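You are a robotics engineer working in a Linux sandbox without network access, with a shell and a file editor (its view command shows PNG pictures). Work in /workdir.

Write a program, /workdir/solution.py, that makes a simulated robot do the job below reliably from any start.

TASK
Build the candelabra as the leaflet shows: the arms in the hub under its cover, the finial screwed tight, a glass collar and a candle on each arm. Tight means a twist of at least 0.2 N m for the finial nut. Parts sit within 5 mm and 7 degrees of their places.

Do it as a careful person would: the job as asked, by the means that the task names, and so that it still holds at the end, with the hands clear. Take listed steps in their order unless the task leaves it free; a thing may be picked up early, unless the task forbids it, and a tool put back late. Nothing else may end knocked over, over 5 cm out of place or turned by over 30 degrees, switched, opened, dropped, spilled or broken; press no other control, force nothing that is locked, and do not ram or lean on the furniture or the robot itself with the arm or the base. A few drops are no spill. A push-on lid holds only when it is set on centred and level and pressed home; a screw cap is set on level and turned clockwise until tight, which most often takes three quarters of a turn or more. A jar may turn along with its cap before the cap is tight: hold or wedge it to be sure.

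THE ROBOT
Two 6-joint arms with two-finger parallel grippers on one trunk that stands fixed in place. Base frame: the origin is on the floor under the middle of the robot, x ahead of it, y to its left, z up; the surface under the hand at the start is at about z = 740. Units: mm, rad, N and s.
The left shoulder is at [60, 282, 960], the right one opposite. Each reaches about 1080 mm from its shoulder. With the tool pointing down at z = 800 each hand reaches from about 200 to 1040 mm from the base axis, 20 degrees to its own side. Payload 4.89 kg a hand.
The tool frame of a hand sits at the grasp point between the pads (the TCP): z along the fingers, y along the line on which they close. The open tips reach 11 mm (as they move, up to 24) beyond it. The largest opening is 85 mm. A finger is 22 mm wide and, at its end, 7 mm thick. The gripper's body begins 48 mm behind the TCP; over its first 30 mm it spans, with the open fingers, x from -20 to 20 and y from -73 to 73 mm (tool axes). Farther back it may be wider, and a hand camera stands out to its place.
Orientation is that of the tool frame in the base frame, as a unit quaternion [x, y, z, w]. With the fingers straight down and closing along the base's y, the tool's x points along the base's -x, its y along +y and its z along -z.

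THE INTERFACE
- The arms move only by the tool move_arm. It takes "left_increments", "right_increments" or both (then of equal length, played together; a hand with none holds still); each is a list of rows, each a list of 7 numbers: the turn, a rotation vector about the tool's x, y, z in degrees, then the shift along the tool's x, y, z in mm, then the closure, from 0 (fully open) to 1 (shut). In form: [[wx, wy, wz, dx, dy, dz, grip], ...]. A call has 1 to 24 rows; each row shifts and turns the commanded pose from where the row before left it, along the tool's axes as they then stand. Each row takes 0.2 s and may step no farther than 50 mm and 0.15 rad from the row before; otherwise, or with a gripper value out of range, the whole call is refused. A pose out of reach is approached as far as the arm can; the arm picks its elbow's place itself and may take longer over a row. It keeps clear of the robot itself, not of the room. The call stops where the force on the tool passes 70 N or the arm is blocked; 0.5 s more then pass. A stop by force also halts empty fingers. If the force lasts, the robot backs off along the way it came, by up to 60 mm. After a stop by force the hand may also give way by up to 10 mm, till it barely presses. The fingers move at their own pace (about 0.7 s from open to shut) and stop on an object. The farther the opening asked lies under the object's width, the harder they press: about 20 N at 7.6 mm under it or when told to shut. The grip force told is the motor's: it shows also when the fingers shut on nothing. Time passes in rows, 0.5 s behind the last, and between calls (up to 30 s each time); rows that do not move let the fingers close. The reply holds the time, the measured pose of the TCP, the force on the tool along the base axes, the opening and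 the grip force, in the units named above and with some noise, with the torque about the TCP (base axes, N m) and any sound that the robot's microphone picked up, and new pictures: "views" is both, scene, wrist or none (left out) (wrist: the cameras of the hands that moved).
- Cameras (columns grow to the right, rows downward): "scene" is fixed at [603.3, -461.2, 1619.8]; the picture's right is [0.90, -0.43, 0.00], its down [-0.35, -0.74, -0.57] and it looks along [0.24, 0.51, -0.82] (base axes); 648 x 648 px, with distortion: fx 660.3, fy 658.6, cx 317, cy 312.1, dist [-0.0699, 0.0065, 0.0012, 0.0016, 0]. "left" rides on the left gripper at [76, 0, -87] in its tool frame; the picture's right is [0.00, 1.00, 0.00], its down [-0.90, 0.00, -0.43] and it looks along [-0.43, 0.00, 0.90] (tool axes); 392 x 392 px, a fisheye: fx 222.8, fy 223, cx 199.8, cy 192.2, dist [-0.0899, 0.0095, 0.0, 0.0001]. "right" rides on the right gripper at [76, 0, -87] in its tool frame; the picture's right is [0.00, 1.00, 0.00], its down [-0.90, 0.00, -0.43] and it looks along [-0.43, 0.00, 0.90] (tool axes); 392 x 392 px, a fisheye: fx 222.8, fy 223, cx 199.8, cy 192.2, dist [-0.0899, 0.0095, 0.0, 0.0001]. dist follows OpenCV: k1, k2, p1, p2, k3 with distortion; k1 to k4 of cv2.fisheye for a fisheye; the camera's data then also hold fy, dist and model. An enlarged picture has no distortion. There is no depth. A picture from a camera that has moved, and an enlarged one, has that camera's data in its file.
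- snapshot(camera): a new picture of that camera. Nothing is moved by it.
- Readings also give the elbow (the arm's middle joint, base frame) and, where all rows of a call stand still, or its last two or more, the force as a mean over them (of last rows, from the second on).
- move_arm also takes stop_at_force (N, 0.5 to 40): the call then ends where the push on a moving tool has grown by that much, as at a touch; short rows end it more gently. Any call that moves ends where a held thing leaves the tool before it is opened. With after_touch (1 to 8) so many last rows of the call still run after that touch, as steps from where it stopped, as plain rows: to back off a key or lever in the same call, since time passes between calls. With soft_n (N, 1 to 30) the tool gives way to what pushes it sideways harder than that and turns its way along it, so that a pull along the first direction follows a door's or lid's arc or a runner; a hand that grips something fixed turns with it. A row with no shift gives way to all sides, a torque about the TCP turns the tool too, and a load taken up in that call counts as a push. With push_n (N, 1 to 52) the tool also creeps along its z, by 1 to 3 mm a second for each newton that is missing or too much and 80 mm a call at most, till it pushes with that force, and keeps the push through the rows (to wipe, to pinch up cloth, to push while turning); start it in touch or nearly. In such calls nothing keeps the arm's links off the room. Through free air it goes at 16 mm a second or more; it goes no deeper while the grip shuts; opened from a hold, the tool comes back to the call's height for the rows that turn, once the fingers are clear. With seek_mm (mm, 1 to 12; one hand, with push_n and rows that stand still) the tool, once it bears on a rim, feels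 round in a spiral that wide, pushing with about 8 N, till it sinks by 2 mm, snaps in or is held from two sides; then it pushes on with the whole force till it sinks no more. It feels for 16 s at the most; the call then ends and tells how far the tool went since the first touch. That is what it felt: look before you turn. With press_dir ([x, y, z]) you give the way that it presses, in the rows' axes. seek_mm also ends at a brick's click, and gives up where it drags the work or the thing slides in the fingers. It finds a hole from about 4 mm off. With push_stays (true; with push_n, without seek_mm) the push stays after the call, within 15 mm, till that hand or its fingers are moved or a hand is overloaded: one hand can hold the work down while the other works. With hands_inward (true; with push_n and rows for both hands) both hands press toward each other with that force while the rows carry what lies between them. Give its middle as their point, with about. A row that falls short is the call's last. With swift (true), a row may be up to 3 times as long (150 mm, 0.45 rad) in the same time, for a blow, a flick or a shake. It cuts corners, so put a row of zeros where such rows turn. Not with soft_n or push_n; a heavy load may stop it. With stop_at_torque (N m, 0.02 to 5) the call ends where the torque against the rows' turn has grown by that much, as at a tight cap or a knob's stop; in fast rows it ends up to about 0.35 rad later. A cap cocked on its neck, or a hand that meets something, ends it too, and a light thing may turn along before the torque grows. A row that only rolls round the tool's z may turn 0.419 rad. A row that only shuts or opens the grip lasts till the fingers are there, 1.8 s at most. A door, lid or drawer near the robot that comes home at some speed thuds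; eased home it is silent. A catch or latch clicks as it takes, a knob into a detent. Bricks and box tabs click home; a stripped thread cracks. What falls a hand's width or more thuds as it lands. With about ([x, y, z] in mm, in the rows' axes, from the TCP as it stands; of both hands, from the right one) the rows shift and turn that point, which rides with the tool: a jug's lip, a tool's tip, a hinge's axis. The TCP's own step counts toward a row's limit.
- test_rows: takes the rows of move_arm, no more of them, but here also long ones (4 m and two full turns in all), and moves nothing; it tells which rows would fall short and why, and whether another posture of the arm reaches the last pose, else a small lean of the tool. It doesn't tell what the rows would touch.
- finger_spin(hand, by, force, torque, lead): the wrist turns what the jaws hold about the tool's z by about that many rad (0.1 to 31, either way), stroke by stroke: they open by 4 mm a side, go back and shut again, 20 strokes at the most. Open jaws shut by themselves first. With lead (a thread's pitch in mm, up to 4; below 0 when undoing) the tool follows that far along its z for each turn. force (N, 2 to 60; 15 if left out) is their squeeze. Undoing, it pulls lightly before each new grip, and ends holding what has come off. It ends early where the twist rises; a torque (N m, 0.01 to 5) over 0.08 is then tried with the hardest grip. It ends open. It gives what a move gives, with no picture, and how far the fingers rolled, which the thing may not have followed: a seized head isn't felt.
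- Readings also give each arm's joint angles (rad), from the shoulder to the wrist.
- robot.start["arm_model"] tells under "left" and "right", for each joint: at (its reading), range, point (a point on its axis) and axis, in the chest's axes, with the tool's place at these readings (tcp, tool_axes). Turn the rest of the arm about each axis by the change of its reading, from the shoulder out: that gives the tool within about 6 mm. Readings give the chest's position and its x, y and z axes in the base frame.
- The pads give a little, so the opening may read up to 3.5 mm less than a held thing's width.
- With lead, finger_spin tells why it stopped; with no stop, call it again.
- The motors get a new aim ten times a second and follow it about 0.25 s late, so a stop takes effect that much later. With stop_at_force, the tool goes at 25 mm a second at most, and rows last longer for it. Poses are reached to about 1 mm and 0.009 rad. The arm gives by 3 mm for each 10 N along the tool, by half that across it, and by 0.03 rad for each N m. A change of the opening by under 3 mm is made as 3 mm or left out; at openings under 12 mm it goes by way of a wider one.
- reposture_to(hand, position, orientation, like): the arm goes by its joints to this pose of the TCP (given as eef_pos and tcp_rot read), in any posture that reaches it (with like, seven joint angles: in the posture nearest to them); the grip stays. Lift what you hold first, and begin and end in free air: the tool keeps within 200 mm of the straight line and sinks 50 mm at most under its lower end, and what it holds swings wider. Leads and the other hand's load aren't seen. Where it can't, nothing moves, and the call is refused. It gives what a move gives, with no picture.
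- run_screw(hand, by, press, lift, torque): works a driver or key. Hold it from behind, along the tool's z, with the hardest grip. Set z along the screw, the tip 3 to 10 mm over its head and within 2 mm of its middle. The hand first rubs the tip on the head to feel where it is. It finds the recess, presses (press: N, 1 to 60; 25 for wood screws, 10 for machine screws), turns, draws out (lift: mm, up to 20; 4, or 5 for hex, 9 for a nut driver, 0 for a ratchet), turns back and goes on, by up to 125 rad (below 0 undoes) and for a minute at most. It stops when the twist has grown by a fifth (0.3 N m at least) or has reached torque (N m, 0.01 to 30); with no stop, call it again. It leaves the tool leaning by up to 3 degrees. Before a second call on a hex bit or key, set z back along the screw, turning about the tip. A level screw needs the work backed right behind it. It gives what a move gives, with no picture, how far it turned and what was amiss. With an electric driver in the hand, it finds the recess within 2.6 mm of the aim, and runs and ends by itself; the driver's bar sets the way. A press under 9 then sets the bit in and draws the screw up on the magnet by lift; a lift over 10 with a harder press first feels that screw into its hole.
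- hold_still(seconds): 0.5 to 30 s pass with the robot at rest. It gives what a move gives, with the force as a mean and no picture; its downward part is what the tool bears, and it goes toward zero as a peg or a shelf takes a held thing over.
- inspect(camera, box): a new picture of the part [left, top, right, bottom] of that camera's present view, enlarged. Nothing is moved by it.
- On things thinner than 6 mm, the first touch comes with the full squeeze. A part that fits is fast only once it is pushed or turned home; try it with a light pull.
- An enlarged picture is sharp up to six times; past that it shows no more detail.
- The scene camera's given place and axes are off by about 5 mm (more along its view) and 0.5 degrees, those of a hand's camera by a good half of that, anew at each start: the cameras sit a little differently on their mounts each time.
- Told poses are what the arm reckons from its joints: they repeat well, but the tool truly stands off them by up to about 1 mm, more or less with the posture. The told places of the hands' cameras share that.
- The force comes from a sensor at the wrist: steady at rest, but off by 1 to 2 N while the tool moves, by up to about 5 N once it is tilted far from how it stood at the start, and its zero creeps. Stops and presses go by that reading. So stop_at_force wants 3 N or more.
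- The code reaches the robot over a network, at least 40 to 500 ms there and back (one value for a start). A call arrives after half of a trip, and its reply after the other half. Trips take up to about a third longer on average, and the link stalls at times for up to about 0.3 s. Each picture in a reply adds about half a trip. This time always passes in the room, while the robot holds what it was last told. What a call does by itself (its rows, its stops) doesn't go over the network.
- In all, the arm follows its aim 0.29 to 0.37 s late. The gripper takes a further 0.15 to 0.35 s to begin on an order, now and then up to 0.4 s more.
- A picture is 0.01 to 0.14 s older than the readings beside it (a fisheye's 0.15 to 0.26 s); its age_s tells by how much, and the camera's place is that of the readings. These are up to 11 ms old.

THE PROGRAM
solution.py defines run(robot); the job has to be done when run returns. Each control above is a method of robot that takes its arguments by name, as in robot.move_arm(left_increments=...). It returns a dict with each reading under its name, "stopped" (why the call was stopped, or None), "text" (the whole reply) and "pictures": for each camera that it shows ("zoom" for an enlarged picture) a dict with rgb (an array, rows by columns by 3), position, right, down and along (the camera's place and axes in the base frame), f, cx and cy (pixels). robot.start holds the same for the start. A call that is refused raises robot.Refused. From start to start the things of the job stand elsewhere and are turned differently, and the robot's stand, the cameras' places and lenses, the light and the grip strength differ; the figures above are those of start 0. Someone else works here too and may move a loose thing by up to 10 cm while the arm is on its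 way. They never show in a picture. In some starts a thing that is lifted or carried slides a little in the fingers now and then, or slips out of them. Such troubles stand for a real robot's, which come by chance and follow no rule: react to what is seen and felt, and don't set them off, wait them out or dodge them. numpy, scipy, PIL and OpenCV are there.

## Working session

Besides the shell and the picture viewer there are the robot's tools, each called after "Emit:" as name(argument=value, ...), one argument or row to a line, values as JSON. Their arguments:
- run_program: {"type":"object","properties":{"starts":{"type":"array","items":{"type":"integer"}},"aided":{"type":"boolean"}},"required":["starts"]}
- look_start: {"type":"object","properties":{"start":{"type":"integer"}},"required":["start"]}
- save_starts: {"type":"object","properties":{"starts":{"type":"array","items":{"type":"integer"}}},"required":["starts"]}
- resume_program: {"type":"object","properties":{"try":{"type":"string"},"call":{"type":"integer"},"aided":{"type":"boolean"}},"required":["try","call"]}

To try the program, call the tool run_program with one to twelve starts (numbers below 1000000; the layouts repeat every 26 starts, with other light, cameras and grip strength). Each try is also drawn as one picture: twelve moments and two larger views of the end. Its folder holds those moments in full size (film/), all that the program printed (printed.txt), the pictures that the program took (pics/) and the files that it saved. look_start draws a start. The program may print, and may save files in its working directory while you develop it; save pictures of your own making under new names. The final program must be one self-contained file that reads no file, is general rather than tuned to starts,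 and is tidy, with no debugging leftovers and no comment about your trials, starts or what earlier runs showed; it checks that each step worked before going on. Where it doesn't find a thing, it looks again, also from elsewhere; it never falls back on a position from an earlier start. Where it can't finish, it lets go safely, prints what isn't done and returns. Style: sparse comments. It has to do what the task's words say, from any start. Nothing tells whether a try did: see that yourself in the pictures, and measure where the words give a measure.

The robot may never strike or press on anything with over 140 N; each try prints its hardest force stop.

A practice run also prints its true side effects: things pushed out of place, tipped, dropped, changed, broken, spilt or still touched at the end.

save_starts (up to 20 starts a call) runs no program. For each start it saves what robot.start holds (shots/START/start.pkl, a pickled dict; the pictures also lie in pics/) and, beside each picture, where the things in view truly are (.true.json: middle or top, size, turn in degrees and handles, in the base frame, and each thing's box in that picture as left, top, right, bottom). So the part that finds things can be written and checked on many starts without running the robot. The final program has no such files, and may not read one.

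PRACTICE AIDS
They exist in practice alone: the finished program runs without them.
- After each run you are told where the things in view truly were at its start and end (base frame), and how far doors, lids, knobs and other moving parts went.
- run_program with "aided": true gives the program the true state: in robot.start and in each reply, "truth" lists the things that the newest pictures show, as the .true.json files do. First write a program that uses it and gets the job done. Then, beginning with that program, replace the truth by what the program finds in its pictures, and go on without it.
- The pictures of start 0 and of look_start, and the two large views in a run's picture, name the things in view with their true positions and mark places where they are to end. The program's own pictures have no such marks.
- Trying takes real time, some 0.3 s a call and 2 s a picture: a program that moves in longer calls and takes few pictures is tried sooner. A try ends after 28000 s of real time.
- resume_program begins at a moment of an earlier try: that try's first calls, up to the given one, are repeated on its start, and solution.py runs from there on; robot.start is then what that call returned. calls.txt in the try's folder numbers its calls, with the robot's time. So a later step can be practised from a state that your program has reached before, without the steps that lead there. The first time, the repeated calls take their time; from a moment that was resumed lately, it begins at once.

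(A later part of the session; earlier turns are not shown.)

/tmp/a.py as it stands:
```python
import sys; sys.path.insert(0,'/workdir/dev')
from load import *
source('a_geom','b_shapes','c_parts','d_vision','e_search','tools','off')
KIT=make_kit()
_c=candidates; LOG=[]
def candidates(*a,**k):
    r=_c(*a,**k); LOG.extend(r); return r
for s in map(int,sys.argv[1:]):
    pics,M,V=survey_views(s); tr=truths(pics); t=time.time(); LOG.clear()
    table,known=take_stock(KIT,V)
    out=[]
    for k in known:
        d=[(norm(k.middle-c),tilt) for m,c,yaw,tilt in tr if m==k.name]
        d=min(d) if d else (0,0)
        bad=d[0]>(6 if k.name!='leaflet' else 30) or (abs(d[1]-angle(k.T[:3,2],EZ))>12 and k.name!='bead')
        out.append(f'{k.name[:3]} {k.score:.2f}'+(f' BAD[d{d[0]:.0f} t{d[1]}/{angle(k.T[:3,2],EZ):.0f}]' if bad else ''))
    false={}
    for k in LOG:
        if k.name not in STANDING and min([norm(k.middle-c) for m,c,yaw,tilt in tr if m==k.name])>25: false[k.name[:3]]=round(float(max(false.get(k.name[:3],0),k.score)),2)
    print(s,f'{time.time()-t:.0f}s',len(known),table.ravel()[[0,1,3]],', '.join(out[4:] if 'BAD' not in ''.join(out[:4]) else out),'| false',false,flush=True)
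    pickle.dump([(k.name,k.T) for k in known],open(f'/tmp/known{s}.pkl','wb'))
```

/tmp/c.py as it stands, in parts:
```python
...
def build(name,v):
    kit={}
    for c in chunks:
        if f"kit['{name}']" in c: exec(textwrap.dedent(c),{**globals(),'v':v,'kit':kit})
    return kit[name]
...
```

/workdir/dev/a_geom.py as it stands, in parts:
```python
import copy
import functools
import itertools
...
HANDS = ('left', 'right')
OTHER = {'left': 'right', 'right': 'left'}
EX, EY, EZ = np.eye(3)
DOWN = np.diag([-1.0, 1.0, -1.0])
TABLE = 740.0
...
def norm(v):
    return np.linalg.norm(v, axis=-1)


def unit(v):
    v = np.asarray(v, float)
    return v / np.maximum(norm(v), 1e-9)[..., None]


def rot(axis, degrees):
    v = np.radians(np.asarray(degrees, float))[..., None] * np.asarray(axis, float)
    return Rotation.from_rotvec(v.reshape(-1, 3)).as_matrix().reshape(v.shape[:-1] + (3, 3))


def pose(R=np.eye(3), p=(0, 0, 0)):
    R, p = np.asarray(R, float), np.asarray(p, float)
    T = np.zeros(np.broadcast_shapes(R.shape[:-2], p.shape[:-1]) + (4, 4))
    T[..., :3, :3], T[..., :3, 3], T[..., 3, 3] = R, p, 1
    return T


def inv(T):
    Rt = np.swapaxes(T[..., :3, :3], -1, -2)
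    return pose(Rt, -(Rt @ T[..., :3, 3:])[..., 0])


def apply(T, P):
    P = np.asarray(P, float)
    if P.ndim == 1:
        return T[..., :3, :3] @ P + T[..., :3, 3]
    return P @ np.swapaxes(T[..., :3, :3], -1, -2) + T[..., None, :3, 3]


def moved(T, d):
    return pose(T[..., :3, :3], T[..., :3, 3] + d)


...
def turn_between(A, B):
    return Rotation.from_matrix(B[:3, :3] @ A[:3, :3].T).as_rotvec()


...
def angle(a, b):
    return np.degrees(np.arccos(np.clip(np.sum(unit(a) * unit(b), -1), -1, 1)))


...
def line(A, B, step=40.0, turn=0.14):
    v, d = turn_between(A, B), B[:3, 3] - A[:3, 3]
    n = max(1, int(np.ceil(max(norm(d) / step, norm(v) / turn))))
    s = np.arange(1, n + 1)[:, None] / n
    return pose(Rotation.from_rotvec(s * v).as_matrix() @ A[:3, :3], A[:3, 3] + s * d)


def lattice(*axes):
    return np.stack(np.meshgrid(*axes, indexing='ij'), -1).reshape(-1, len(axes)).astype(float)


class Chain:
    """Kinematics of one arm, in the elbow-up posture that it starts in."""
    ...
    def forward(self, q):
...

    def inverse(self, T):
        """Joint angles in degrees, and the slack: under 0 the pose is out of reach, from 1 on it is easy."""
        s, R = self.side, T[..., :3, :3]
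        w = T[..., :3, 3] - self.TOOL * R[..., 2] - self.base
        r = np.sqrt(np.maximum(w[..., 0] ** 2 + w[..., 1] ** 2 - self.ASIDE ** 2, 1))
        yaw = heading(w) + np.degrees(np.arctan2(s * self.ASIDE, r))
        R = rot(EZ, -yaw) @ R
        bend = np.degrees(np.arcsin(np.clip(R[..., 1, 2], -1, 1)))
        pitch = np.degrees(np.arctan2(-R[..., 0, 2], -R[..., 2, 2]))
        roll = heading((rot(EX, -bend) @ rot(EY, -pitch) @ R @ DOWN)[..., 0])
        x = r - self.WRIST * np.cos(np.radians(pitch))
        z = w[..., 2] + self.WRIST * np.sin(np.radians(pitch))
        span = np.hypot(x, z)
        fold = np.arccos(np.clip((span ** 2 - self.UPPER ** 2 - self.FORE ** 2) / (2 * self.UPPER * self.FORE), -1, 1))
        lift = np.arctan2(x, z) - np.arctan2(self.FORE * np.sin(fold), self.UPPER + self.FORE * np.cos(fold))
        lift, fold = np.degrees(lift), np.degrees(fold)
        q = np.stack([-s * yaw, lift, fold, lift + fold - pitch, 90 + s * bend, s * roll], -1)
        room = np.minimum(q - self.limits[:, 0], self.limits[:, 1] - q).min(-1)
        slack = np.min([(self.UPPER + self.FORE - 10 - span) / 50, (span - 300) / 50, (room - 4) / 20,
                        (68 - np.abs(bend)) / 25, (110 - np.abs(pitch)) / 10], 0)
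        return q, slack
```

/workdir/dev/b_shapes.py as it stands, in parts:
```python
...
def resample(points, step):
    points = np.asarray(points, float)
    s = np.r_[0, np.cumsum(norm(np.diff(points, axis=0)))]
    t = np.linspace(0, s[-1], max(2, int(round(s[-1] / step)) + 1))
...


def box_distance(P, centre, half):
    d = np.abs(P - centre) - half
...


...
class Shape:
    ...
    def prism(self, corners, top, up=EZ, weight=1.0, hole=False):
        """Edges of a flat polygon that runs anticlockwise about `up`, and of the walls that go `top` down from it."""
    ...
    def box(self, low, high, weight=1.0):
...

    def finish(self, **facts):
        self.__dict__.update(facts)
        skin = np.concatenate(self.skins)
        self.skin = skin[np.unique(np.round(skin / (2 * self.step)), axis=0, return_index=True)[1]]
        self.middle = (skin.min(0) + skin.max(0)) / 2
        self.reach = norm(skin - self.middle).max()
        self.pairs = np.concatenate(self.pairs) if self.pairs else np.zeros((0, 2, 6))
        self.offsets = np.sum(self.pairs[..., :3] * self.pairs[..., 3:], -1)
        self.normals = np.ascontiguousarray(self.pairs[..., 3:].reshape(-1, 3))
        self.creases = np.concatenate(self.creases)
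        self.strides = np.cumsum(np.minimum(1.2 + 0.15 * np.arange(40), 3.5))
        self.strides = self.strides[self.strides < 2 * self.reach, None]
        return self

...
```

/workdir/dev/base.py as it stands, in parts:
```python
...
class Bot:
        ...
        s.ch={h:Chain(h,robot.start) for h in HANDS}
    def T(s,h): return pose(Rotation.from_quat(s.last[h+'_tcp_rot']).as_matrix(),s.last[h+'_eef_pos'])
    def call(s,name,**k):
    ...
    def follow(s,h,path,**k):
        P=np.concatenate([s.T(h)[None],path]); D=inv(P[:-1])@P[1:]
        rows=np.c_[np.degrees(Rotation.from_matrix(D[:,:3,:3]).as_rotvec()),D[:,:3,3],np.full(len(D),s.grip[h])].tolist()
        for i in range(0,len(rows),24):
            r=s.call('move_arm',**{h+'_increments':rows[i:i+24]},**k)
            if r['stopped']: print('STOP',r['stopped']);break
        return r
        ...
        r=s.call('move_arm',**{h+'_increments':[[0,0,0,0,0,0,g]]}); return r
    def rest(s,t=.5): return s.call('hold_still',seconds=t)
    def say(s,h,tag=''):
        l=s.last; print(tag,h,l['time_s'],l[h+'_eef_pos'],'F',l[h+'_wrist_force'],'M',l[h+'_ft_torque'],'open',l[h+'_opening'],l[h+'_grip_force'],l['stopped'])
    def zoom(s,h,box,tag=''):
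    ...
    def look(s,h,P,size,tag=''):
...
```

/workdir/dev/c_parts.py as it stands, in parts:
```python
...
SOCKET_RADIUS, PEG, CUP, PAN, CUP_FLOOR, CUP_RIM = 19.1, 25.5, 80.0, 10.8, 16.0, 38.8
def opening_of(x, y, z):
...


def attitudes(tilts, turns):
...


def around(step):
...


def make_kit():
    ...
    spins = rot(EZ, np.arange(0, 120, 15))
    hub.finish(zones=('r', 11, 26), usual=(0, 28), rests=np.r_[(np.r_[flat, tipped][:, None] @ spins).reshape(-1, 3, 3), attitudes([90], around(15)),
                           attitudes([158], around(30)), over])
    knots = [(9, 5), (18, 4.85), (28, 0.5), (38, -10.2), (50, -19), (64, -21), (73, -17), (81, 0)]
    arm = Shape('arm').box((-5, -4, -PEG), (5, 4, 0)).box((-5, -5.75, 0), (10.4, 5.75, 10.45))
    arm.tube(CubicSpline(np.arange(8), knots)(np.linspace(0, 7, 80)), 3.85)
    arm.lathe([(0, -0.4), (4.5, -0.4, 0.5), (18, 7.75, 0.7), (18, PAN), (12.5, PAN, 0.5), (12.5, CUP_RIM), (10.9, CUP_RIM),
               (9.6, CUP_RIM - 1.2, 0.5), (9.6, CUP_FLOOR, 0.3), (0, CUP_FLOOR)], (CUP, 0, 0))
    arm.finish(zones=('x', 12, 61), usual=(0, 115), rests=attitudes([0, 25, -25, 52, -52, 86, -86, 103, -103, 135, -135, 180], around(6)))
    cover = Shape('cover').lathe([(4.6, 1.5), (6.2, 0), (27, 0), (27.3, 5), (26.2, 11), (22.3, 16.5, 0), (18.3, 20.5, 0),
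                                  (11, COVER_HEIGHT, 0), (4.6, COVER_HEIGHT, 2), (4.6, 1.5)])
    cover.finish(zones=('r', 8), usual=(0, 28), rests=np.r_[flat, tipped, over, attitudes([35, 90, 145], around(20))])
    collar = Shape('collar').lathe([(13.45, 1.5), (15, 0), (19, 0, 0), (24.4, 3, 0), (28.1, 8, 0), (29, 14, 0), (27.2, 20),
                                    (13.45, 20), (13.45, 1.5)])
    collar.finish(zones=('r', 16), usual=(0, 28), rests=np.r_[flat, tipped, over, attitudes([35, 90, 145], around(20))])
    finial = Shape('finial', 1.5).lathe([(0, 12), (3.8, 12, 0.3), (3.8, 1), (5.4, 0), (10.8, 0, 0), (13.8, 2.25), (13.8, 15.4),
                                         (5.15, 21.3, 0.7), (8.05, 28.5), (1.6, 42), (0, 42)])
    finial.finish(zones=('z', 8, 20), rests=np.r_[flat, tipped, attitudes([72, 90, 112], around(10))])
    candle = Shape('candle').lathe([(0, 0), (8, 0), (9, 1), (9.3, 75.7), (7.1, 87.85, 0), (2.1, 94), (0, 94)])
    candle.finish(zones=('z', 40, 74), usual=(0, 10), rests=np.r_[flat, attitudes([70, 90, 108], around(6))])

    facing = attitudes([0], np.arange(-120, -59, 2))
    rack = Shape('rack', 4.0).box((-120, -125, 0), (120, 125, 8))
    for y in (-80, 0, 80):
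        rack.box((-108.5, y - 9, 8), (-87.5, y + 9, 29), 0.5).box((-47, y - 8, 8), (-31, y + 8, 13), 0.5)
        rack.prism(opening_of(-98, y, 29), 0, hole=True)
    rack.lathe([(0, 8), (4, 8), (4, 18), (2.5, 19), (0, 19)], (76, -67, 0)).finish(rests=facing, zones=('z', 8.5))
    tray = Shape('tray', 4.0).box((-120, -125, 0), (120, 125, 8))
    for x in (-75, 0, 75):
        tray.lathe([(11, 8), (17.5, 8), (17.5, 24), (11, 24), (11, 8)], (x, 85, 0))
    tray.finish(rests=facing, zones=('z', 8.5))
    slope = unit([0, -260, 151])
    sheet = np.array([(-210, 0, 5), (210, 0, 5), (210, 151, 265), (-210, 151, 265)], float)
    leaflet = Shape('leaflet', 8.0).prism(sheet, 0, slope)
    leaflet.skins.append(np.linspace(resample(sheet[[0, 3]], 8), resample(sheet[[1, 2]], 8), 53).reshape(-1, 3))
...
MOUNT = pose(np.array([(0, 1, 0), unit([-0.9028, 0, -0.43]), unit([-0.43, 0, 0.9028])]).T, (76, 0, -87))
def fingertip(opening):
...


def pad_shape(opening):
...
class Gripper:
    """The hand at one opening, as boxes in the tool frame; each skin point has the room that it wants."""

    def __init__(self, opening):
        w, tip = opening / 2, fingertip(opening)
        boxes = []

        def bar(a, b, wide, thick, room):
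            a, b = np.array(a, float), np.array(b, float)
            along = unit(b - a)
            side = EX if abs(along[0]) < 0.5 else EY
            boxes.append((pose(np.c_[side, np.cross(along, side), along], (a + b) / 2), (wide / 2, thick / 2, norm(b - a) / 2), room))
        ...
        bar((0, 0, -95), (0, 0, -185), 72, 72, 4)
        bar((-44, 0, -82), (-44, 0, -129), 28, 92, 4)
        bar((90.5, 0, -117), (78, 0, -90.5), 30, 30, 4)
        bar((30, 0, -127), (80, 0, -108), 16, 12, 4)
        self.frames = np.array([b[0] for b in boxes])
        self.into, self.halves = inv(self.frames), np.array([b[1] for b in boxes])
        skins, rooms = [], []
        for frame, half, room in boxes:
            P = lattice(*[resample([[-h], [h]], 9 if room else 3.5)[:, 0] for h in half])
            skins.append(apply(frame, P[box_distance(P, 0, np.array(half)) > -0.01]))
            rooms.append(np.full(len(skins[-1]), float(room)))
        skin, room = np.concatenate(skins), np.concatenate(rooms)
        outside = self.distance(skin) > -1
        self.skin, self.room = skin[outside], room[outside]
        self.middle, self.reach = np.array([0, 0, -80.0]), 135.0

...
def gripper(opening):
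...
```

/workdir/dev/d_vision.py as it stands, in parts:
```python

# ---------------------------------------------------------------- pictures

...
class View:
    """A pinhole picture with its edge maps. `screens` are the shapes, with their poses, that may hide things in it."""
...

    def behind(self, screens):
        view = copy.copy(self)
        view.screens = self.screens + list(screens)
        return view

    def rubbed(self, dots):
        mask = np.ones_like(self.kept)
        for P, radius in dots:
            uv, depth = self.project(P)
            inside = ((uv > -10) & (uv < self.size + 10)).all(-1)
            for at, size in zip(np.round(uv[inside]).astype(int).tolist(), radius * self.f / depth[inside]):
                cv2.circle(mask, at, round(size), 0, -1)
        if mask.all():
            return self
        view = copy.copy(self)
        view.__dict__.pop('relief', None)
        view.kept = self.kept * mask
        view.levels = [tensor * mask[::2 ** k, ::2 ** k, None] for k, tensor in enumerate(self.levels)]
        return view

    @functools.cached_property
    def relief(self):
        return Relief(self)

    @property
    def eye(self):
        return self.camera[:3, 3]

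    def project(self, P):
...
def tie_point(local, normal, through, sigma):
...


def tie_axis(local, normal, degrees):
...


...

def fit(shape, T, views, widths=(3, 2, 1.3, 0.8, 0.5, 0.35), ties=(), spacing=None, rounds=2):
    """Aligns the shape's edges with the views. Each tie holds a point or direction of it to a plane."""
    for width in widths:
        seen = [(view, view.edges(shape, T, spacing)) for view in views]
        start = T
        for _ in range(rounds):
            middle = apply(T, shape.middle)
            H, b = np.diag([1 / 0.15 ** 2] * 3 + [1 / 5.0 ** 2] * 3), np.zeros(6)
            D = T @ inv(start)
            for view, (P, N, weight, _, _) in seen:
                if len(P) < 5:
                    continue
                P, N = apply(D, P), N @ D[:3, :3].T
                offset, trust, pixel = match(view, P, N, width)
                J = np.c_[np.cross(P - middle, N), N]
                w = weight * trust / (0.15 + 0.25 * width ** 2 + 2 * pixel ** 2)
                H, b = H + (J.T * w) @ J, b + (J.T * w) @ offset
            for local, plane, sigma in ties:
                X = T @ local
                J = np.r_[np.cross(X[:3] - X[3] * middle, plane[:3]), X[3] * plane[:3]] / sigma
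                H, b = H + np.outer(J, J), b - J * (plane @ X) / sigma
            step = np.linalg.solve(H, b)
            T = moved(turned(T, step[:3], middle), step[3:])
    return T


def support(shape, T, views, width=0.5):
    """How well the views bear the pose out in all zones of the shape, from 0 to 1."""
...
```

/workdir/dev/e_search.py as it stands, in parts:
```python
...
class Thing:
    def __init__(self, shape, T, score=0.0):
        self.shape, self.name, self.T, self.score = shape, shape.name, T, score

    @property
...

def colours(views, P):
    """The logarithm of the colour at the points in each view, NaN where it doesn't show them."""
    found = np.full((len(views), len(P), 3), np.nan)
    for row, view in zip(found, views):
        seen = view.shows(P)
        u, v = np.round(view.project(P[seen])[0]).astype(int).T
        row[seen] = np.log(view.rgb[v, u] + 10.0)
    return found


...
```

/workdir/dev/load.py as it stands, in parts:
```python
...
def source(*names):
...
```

View /workdir/m1.png

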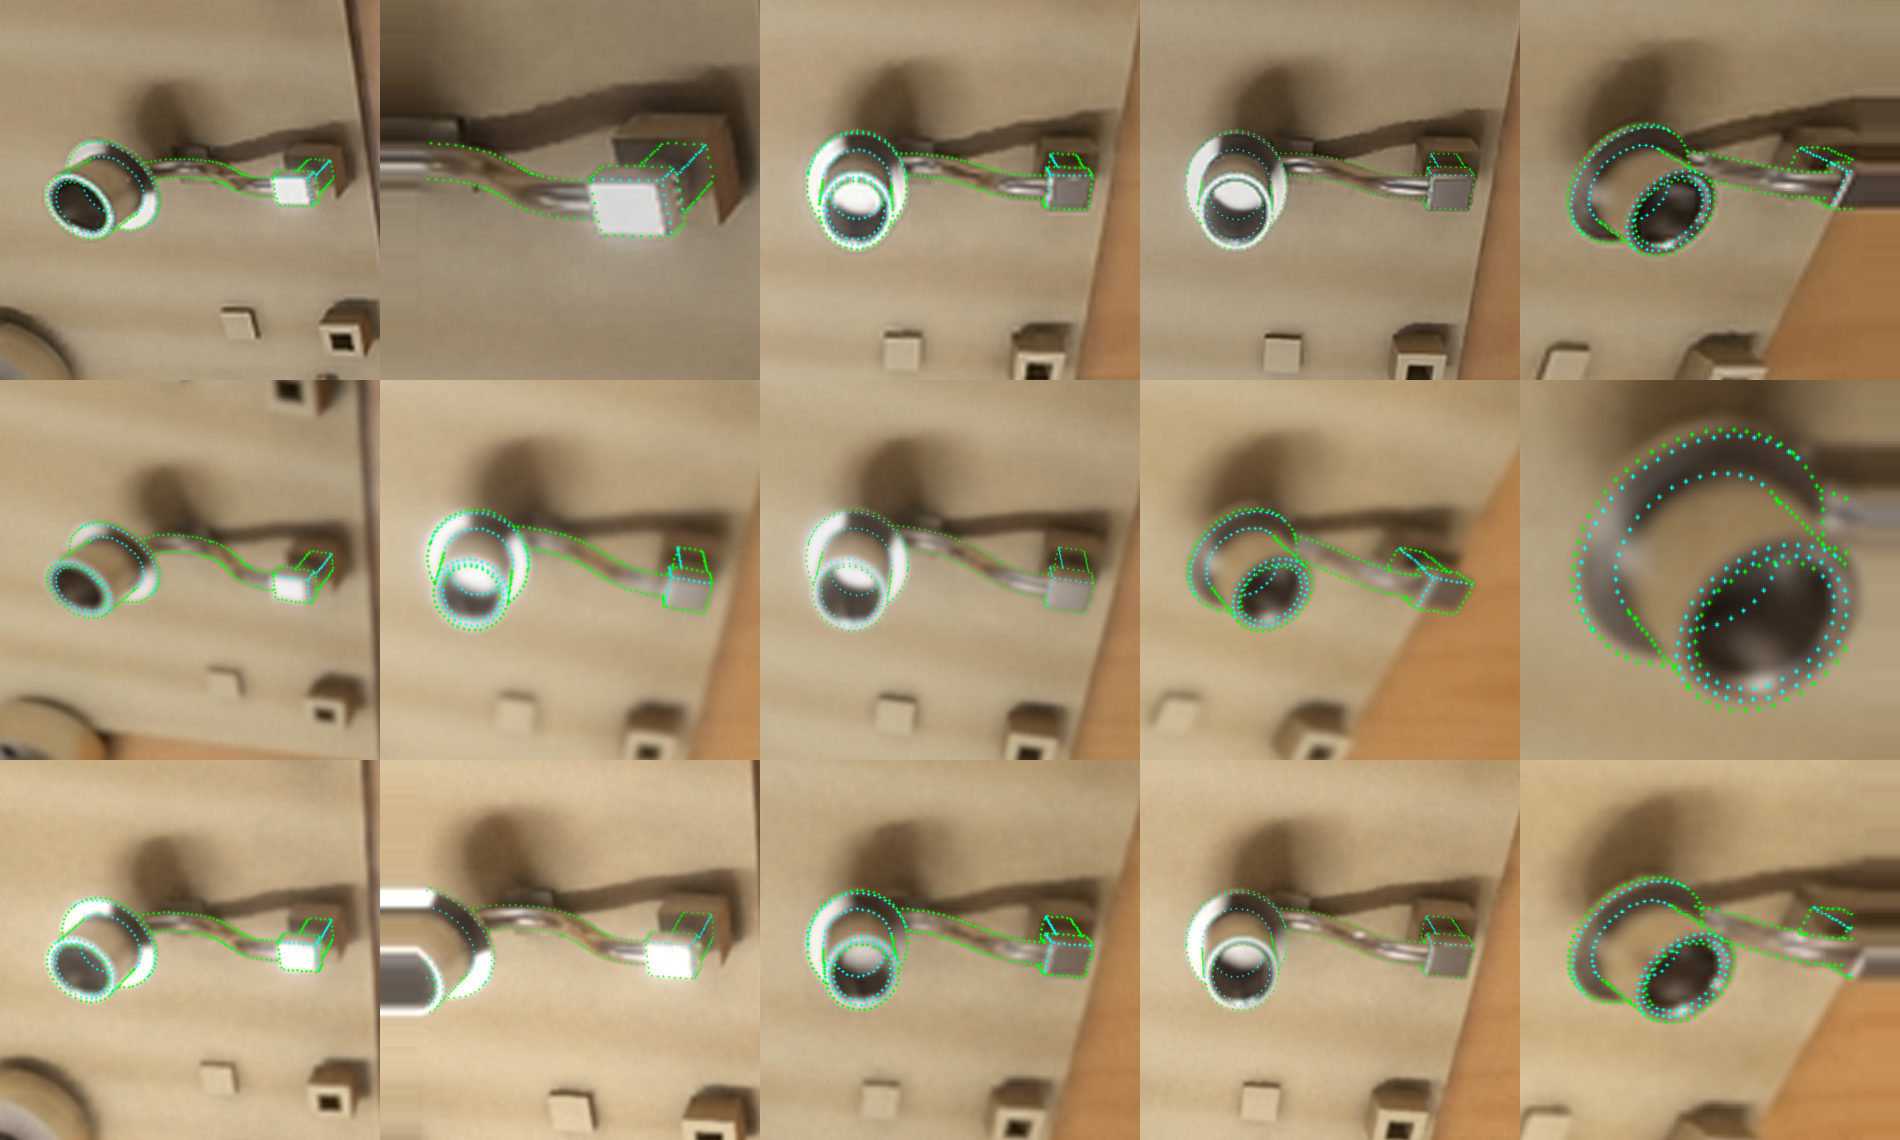

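```bash
cd /workdir; python3 - <<'E'
p='/workdir/dev/b_shapes.py'; s=open(p).read()
s=s.replace("""    def finish(self""","""    def socket(self, centre, depth, weight):
        solid, middle = self.solids.pop(), np.subtract(centre, [0, 0, depth / 2 - 5])
        self.solids.append(lambda P: np.maximum(solid(P), -box_distance(P, middle, (5.5, 4.5, depth / 2 + 5))))
        return self.prism(opening_of(*centre), 0, weight=weight, hole=True)

    def finish(self""")
open(p,'w').write(s)
p='/workdir/dev/c_parts.py'; s=open(p).read()
s=s.replace("""        rack.box((-108.5, y - 9, 8), (-87.5, y + 9, 29), 0.5).box((-47, y - 8, 8), (-31, y + 8, 13), 0.5)
        rack.prism(opening_of(-98, y, 29), 0, hole=True)
""","""        rack.box((-47, y - 8, 8), (-31, y + 8, 13), 0.5).box((-108.5, y - 9, 8), (-87.5, y + 9, 29), 0.5).socket((-98, y, 29), 19, 1.0)
""")
s=s.replace("finial.finish(zones=('z', 8, 20), ","finial.finish(zones=('z', 8, 20), usual=(55, 130), ")
s=s.replace("attitudes([0, 25, -25, 52, -52, 86, -86, 103, -103, 135, -135, 180], around(6))","attitudes([0, 25, -25, 52, -52, 70, -70, 86, -86, 102, -102, 140, -140, 180], around(6))")
open(p,'w').write(s)
E
export OMP_NUM_THREADS=1 OPENBLAS_NUM_THREADS=1; python3 /tmp/a.py 0 1 2 3 4 5 6 > /tmp/o1 & python3 /tmp/a.py 7 8 9 10 11 12 > /tmp/o2; wait; cat /tmp/o1 /tmp/o2 | sed 's/\[ 60.*hub 0/hub 0/; s/{.*hub/{hub/'
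```

```text
0 52s 17 hub 0.42, can 0.34, can 0.32, can 0.28, arm 0.27, arm 0.27, arm 0.21, fin 0.24 | false {hub': 0.12, 'can': 0.15, 'arm': 0.12, 'fin': 0.13}
1 44s 17 hub 0.51, can 0.31 BAD[d590 t0/3], can 0.28, can 0.26, arm 0.27, arm 0.24, arm 0.23, fin 0.17 BAD[d246 t90/92] | false {hub': 0.29, 'can': 0.31, 'arm': 0.09, 'fin': 0.17}
2 42s 17 hub 0.44, can 0.31, can 0.30, can 0.25, arm 0.28, arm 0.28, arm 0.21, fin 0.21 | false {hub': 0.1, 'can': 0.15, 'arm': 0.09, 'fin': 0.15}
3 41s 17 hub 0.35, can 0.31, can 0.29, can 0.26, arm 0.34, arm 0.29, arm 0.18, fin 0.10 BAD[d601 t90/91] | false {hub': 0.1, 'can': 0.21, 'arm': 0.12, 'fin': 0.1}
4 43s 17 hub 0.30, can 0.32, can 0.29, can 0.28, arm 0.30, arm 0.24, arm 0.20, fin 0.15 | false {hub': 0.23, 'can': 0.18, 'arm': 0.16, 'fin': 0.13}
5 42s 17 hub 0.55, can 0.31, can 0.30, can 0.29, arm 0.17 BAD[d8 t90/91], arm 0.13 BAD[d80 t90/93], arm 0.13 BAD[d4 t85/67], fin 0.16 | false {hub': 0.1, 'can': 0.12, 'arm': 0.13, 'fin': 0.12}
6 40s 17 hub 0.45, can 0.31, can 0.29, can 0.27, arm 0.35, arm 0.28, arm 0.27, fin 0.23 | false {hub': 0.12, 'can': 0.24, 'arm': 0.08, 'fin': 0.15}
7 52s 17 hub 0.31, can 0.31, can 0.28, can 0.27, arm 0.30, arm 0.24, arm 0.20, fin 0.22 | false {hub': 0.1, 'can': 0.2, 'arm': 0.14, 'fin': 0.15}
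8 43s 17 hub 0.24, can 0.31, can 0.31, can 0.25, arm 0.25, arm 0.21, arm 0.20, fin 0.17 BAD[d663 t90/67] | false {hub': 0.14, 'can': 0.14, 'arm': 0.08, 'fin': 0.17}
9 41s 17 hub 0.34, can 0.31, can 0.28, can 0.27, arm 0.24, arm 0.24, arm 0.11 BAD[d1 t101/79], fin 0.26 | false {hub': 0.1, 'can': 0.17, 'arm': 0.1, 'fin': 0.18}
10 42s 17 hub 0.31, can 0.30, can 0.27, can 0.21, arm 0.32, arm 0.25, arm 0.22, fin 0.21 | false {hub': 0.2, 'can': 0.16, 'arm': 0.16, 'fin': 0.16}
11 44s 17 hub 0.41, can 0.33, can 0.32, can 0.29, arm 0.37, arm 0.26, arm 0.24, fin 0.27 | false {hub': 0.09, 'can': 0.17, 'arm': 0.09, 'fin': 0.14}
12 42s 17 hub 0.36, can 0.28, can 0.25, can 0.24, arm 0.25, arm 0.24, arm 0.22, fin 0.18 | false {hub': 0.1, 'can': 0.13, 'arm': 0.08, 'fin': 0.13}
```

```bash
cd /workdir
python3 - <<'E'
p='/workdir/dev/a_geom.py'; s=open(p).read()
s=s.replace("""    def inverse(self, T):""","""    def balls(self, q):
        T, links = self.forward(q)
        joints = np.concatenate([links, apply(T, (0, 0, -225))[..., None, :]], -2)
        stations = [0, 0.3, 0.5, 0.68, 0.85, 1, 1.5, 2, 2.5, 3, 4]
        return np.array([np.interp(stations, range(5), row) for row in np.eye(5)]).T @ joints

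    def inverse(self, T):""")
s=s.replace("OTHER = {'left': 'right', 'right': 'left'}\n","")
open(p,'w').write(s)

p='/workdir/dev/d_vision.py'; s=open(p).read()
s=s.replace("""def fit(shape""","""def leash(shape, T, millimetres, degrees, axes=np.eye(3)):
    \"\"\"Ties that keep the pose near T, along and about the columns of `axes`.\"\"\"
    a, shifts, turns = axes.T, np.broadcast_to(millimetres, 3), np.broadcast_to(degrees, 3)
    return [tie_point(shape.middle, a[k], apply(T, shape.middle), shifts[k]) for k in range(3)] + \\
        [tie_axis(a[k - 2] @ T[:3, :3], a[k - 1], turns[k]) for k in range(3)]


def fit(shape""")
s=s.replace("""    def behind(self, screens):
        view = copy.copy(self)
        view.screens = self.screens + list(screens)
        return view
""","""    def changed(self, **changes):
        view = copy.copy(self)
        view.__dict__.pop('relief', None)
        view.__dict__.update(changes)
        return view

    def behind(self, things):
        return self.changed(screens=self.screens + [(thing.shape, thing.T) for thing in things])
""")
old=s[s.index("        view = copy.copy(self)\n        view.__dict__.pop('relief', None)\n        view.kept"):s.index("    @functools.cached_property")]
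s=s.replace(old,"""        levels = [tensor * mask[::2 ** k, ::2 ** k, None] for k, tensor in enumerate(self.levels)]
        return self.changed(kept=self.kept * mask, levels=levels)

""")
open(p,'w').write(s)

p='/workdir/dev/c_parts.py'; s=open(p).read()
s=s.replace("resample([[-h], [h]], 9 if room else 3.5)","resample([[-h], [h]], (3.5, 7, 7, 9, 12)[int(room)])")
s+='''

class Ball:
    name, middle, reach = 'limb', np.zeros(3), 60.0

    def distance(self, P):
        return norm(P) - self.reach

    def covers(self, eye, P):
        ray = unit(eye - P)
        along = -np.sum(P * ray, -1)
        return (along > 0) & (along < norm(eye - P)) & (norm(P + along[:, None] * ray) < self.reach)


Grasp = collections.namedtuple('Grasp', 'tool width cost kind')


def grasps_about(point, width, bites, cost=0.0, frame=np.eye(3), turns=around(15), leans=around(15)):
    """Tool poses that close across the frame's z at the point, with the fingertips a bite beyond it."""
    found = []
    for (k, bite), lean in itertools.product(enumerate(bites), leans):
        for R in frame @ rot(EZ, turns) @ rot(EY, lean) @ DOWN:
            found.append(Grasp(pose(R, point + (bite - fingertip(width)) * R[:, 2]), width, cost + 0.6 * k, (width, bite, lean)))
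    return found


@functools.lru_cache(None)
def grasps(shape):
    if shape.name == 'arm':
        found = grasps_about((4, 0, 6.5), 11.5, (5, 3), 0, turns=[0, 180], leans=range(-40, 41, 8))
        found += grasps_about((CUP, 0, 27), 25, (9, 5), 0.5)
        found += grasps_about((58, 0, -21), 8, (6, 3), 4, rot(EY, 90), leans=[60, 75, 90, 105, 120, 240, 255, 270, 285, 300])
        found = [grasp._replace(kind=k) for k, grasp in enumerate(found)]
    else:
        height, width, bites = {
            'foot': (140, 8, (12,)), 'bead': (23, 51, (11, 7)), 'hub': (22, 58, (8, 4)), 'cover': (6, 54, (3.5, 1.5, -0.5)),
            'collar': (14, 58, (8, 4)), 'finial': (9, 27, (6, 3)), 'candle': (62, 18, (12, 6))}[shape.name]
        found = grasps_about((0, 0, height), width, bites)

    def fits(grasp):
        claw = gripper(round(grasp.width) + 3)
        return (shape.distance(apply(grasp.tool, claw.skin)) - claw.room).min() > 0
    return [grasp for grasp in found if fits(grasp)]
'''
s=s.replace('''    """The hand at one opening, as boxes in the tool frame; each skin point has the room that it wants."""
''','''    """The hand at one opening, as boxes in the tool frame; each skin point has the room that it wants."""
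    name = 'hand'
''')
open(p,'w').write(s)
p='/workdir/dev/a_geom.py'; s=open(p).read()
s=s.replace("import copy\n","import collections\nimport copy\n")
open(p,'w').write(s)
E
cat > dev/f_rig.py <<'E'


# ---------------------------------------------------------------- moving and looking

class Trouble(Exception):
    """Something went otherwise than planned; the step is taken up again from a new look."""


class Hand:
    def __init__(self, name, start):
        self.name, self.chain = name, Chain(name, start)
        self.lens = {key: start['pictures'][name][key] for key in ('f', 'fy', 'cx', 'cy', 'dist')}
        self.mount, self.closure, self.load, self.grasp, self.other = MOUNT, 0.0, None, None, None
        self.home = pose(DOWN, (560, self.chain.side * 470, 1080))
        self.read(start)

    def read(self, reply):
        if self.name + '_eef_pos' in reply:
            get = lambda key: np.array(reply[f'{self.name}_{key}'], float)
            self.T = pose(Rotation.from_quat(get('tcp_rot')).as_matrix(), get('eef_pos'))
            self.opening, self.force, self.torque = float(get('opening')), get('wrist_force'), get('ft_torque')
            if self.load:
                self.load.T = self.T @ inv(self.grasp.tool)

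    @property
    def joints(self):
        return self.chain.inverse(self.T)[0]

    def body(self, T=None, opening=None):
        T, opening = (self.T, self.opening) if T is None else (T, opening)
        balls = self.chain.balls(self.chain.inverse(T)[0])
        return [Thing(gripper(round(opening)), T)] + [Thing(Ball(), pose(p=p)) for p in balls]

    def strain(self, tools):
        """How awkward the tool poses are: infinite out of reach."""
        slack = self.chain.inverse(tools)[1]
        return np.where(slack < 0.05, np.inf, 3 * np.maximum(1 - slack, 0) ** 2 + (angle(tools[..., :3, 2], -EZ) / 40) ** 2)


def least_gaps(P, wanted, things):
    gaps = P[..., 2] - TABLE
    low, high = P.min((0, 1)), P.max((0, 1))
    for thing in things:
        middle, reach = thing.middle, thing.shape.reach + np.max(wanted) + 25
        if norm(np.clip(middle, low, high) - middle) < reach:
            near = np.sum((P - middle) ** 2, -1) < reach ** 2
            if near.any():
                gaps[near] = np.minimum(gaps[near], thing.distance(P[near]))
    return np.minimum((gaps - wanted).min(1), 25)


def room(hand, tools, opening, things):
    """The gap that the arm keeps to the table and the things at each of the tool poses."""
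    claw, (q, slack) = gripper(round(opening)), hand.chain.inverse(tools)
    gaps = np.minimum(least_gaps(apply(tools, claw.skin), claw.room, things), least_gaps(hand.chain.balls(q), Ball.reach + 5, things))
    return np.where(slack < 0, -99, gaps)


def back(T, distance):
    return moved(T, -np.asarray(distance, float)[..., None] * T[..., :3, 2])


def above(T, distance):
    return moved(T, np.asarray(distance, float)[..., None] * EZ)


class Rig:
    """The two hands among the things on the table."""

    def __init__(self, robot):
        self.robot, self.things = robot, []
        self.hands = left, right = [Hand(name, robot.start) for name in HANDS]
        left.other, right.other = right, left

    def call(self, control, **arguments):
        try:
            reply = getattr(self.robot, control)(**arguments)
        except self.robot.Refused as refusal:
            raise Trouble(f'{control} was refused: {refusal}')
        self.trace(control, arguments, reply)  #D
        for hand in self.hands:
            hand.read(reply)
            if hand.load and hand.opening < max(hand.grasp.width - 9, 3):
                thing, hand.load, thing.lost = hand.load, None, True
                raise Trouble(f'the {thing.name} slipped out of the fingers')
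        return reply

    def rest(self, seconds=0.5):
        self.call('hold_still', seconds=seconds)

    def follow(self, hand, path, **options):
        """Takes the tool through the poses, and tells why it stopped if it did."""
        for first in range(0, len(path), 24):
            poses = np.concatenate([hand.T[None], path[first:first + 24]])
            poses = np.concatenate([poses[:1], line(*poses[:2], 48, 0.145), poses[2:]])
            steps = inv(poses[:-1]) @ poses[1:]
            turns = np.degrees(Rotation.from_matrix(steps[:, :3, :3]).as_rotvec())
            rows = np.c_[turns, steps[:, :3, 3], np.full(len(steps), hand.closure)].tolist()
            for part in (rows[:-24], rows[-24:]):
                stopped = part and self.call('move_arm', **{hand.name + '_increments': part}, **options)['stopped']
                if stopped:
                    return stopped
        return None

    def glide(self, hand, T, step=25.0):
        self.go(hand, line(hand.T, T, step, 0.1))

    def go(self, hand, path):
        stopped = self.follow(hand, path)
        if stopped or norm(hand.T[:3, 3] - path[-1, :3, 3]) > 8:
            self.rest(1.0)
            if stopped or norm(hand.T[:3, 3] - path[-1, :3, 3]) > 8:
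                raise Trouble(f'the {hand.name} arm did not get there: {stopped}')

    def feel(self, hand, T, force, step):
        """Goes straight toward the pose, and tells whether something stopped it."""
        return bool(self.follow(hand, line(hand.T, T, step, 0.05), stop_at_force=force))

    def grip(self, hand, opening):
        hand.closure = float(np.clip(1 - opening / 85, 0, 1))
        if abs(hand.opening - opening) > 2:
            self.call('move_arm', **{hand.name + '_increments': [[0, 0, 0, 0, 0, 0, hand.closure]]})

    def obstacles(self, hand):
        return [thing for thing in self.things if thing is not hand.load and not thing.lost] + hand.other.body()

    def clearance(self, hand, tools, things):
        gaps = room(hand, tools, hand.opening, things)
        if hand.load:
            gaps = np.minimum(gaps, least_gaps(apply(tools @ inv(hand.grasp.tool), hand.load.shape.skin), 0, things))
        return gaps

    def route(self, hand, goal):
        """Tool poses to the goal, by the joints and over the lowest clear height."""
        things, chain = self.obstacles(hand), hand.chain
        wanted = min(15, self.clearance(hand, np.array([hand.T, goal]), things).min() - 1)
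        low = min(hand.T[2, 3], goal[2, 3])
        for height, inward in [(0, 0)] + [(z, r) for r in (0, 70, 160) for z in np.arange(low + 30, 1180, 40)]:
            stops = [hand.T]
            for T in (hand.T, goal) if height else ():
                stops.append(moved(above(T, max(height - T[2, 3], 0)), inward * unit((chain.base - T[:3, 3]) * [1, 1, 0])))
            q, slack = chain.inverse(np.array(stops + [goal]))
            if slack[1:].min() < 0:
                continue
            q = np.concatenate([np.linspace(a, b, 40) for a, b in zip(q, q[1:])])
            tools = chain.forward(q)[0]
            steps = inv(tools[:-1]) @ tools[1:]
            effort = np.maximum(norm(steps[:, :3, 3]) / 44, Rotation.from_matrix(steps[:, :3, :3]).magnitude() / 0.135)
            effort = np.r_[0, np.cumsum(effort + 1e-6)]

            def spread(pace):
                marks = np.linspace(0, effort[-1], int(np.ceil(effort[-1] / pace)) + 1)[1:]
                return chain.forward(np.stack([np.interp(marks, effort, c) for c in q.T], -1))[0]
            if self.clearance(hand, spread(0.3), things).min() >= max(wanted, -2):
                return spread(0.45 if hand.load and hand.load.name == 'foot' else 0.75 if hand.load else 1.0)
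        return None

    def travel(self, hand, goal):
        if norm(goal[:3, 3] - hand.T[:3, 3]) < 1 and norm(turn_between(hand.T, goal)) < 0.01:
            return
        path = self.route(hand, goal)
        if path is None and not hand.other.load and goal is not hand.home:
            self.park(hand.other)
            path = self.route(hand, goal)
        if path is None:
            raise Trouble(f'there is no clear way for the {hand.name} arm')
        self.go(hand, path)

    def park(self, hand):
        if norm(hand.T[:3, 3] - hand.home[:3, 3]) > 10:
            self.travel(hand, hand.home)

    def picture(self, hand, P, size):
        """An enlarged picture, about so many mm wide, of the point."""
        lens, q = hand.lens, apply(inv(hand.T @ hand.mount), P)
        off = np.radians(angle(q, EZ))
        off *= np.polyval([*lens['dist'][::-1], 1], off ** 2)
        centre = [lens['cx'], lens['cy']] + off * unit(q[:2]) * [lens['f'], lens['fy']]
        half = np.clip(lens['f'] * np.arctan(size / 2 / norm(q)), 33, 150)
        centre = np.clip(centre, half, 392 - half)
        reply = self.call('inspect', camera=hand.name, box=np.r_[centre - half, centre + half].tolist())
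        view = View(reply['pictures']['zoom'], hand.T @ hand.mount).behind(hand.body()[:1] + hand.other.body())
        self.keep(view, hand)  #D
        return view

    def calibrate(self, hand):
        """Finds how the camera sits on the hand from the look of its own open pads."""
        pads = pad_shape(hand.opening)
        views = [self.picture(hand, apply(hand.T, (0, y, -8)), 60).changed(camera=MOUNT, screens=[]) for y in (45, -45)]
        fits = [fit(pads, pose(p=shift * MOUNT[:3, 2]), views, (3, 2, 1.3, 0.8, 0.5, 0.35, 0.25, 0.25), rounds=3) for shift in (0, 6, -6)]
        hand.mount = inv(max(fits, key=lambda T: support(pads, T, views, 0.3))) @ MOUNT

    def viewpoint(self, hand, P, size, taken=(), hiding=(), distances=(215, 270), slants=(0, 20, 35, 50), gap=20):
        """A tool pose whose camera sees the point well, from another side than the eyes already taken."""
        looks = lattice(around(20), slants, [-60, -30, 0, 30, 60, 90, -90, 180], distances)
        R = rot(EZ, looks[:, 0]) @ rot(EY, -looks[:, 1]) @ rot(EZ, looks[:, 2]) @ rot(EY, 8) @ DOWN
        sights = rot(EZ, looks[:, 0]) @ rot(EY, -looks[:, 1]) @ -EZ
        eyes = P - looks[:, 3:] * sights
        tools = pose(R, eyes - R @ hand.mount[:3, 3])
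        cost = 0.4 * hand.strain(tools) + norm(hand.chain.inverse(tools)[0] - hand.joints) / 90 + looks[:, 3] / 150
        for eye in taken:
            cost += (np.maximum(65 - angle(eye - P, -sights), 0) / 17) ** 2
        if not len(taken):
            cost += ((looks[:, 1] - 25) / 20) ** 2
        things, best = self.obstacles(hand), (np.inf, None)
        probes = P + 0.2 * size * np.r_[np.eye(3), -np.eye(3)[:2], [[0, 0, 0]]]
        for k in np.argsort(cost)[:400]:
            if cost[k] >= best[0]:
                break
            hidden = np.any([t.shape.covers(apply(inv(t.T), eyes[k]), apply(inv(t.T), probes)) for t in hiding] + [probes[:, 0] < 0], 0)
            total = cost[k] + 8 * hidden.mean()
            if total < best[0] and self.clearance(hand, tools[k:k + 1], things)[0] >= gap:
                best = (total, tools[k])
        return best[1]

    def look_around(self, hand, P, size, count, taken=(), hiding=()):
        views = []
        for _ in range(count):
            tool = self.viewpoint(hand, P, size, [view.eye for view in [*taken, *views]], hiding,
                                  (215, 270) if size < 220 else (300, 360))
            if tool is None:
                break
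            self.travel(hand, tool)
            self.rest()
            views.append(self.picture(hand, P, size))
        return views
E
python3 - <<'E'
p='/workdir/dev/e_search.py'; s=open(p).read()
s=s.replace("""    def __init__(self, shape, T, score=0.0):
        self.shape, self.name, self.T, self.score = shape, shape.name, T, score
""","""    def __init__(self, shape, T):
        self.shape, self.name, self.T, self.score, self.lost = shape, shape.name, T, 0.0, False
""")
s=s.replace("""def colours(views""",'''class Group:
    """Things that are fitted as one shape, in the frame of the base."""

    def __init__(self, things):
        self.things, self.middle = things, np.mean([thing.middle for thing in things], 0)

    def edges(self, eye, spacing):
        found = []
        for thing in self.things:
            P, N, weight, outline = thing.shape.edges(apply(inv(thing.T), eye), spacing)
            P, N, seen = apply(thing.T, P), N @ thing.T[:3, :3].T, np.ones(len(P), bool)
            for other in thing.near(self.things, 200):
                seen &= ~other.shape.covers(apply(inv(other.T), eye), apply(inv(other.T), P))
            found.append((P[seen], N[seen], weight[seen], outline[seen]))
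        return [np.concatenate(column) for column in zip(*found)]

    def zone(self, P):
        return np.zeros(len(P), int)


def colours(views''')
open(p,'w').write(s)
E
cat > /tmp/a2.py <<'E'
import sys; sys.path.insert(0,'/workdir/dev')
from load import *
source('a_geom','b_shapes','c_parts','d_vision','e_search','f_rig','tools','off')
KIT=make_kit()
print(len(gripper(30).skin))
for n in ('foot','bead','hub','arm','cover','collar','finial','candle'):
    t=time.time(); G=grasps(KIT[n]); print(n,len(G),len(KIT[n].skin),round(time.time()-t,1),sorted({(g.width,round(float(angle(g.tool[:3,2],-EZ)))) for g in G if n=='arm'}))
E
python3 /tmp/a2.py
```

```text
1904
foot 408 906 0.1 []
bead 1152 600 0.1 []
hub 1152 724 0.1 []
arm 812 595 0.7 [(8, 15), (8, 30), (8, 128), (8, 133), (8, 139), (8, 147), (8, 150), (8, 159), (8, 165), (8, 180), (11.5, 0), (11.5, 8), (11.5, 16), (11.5, 24), (11.5, 32), (11.5, 40), (25, 0), (25, 15), (25, 30), (25, 45), (25, 60), (25, 75), (25, 90), (25, 105)]
cover 1728 494 0.2 []
collar 1152 458 0.1 []
finial 1152 458 0.1 []
candle 1080 348 0.1 []
```

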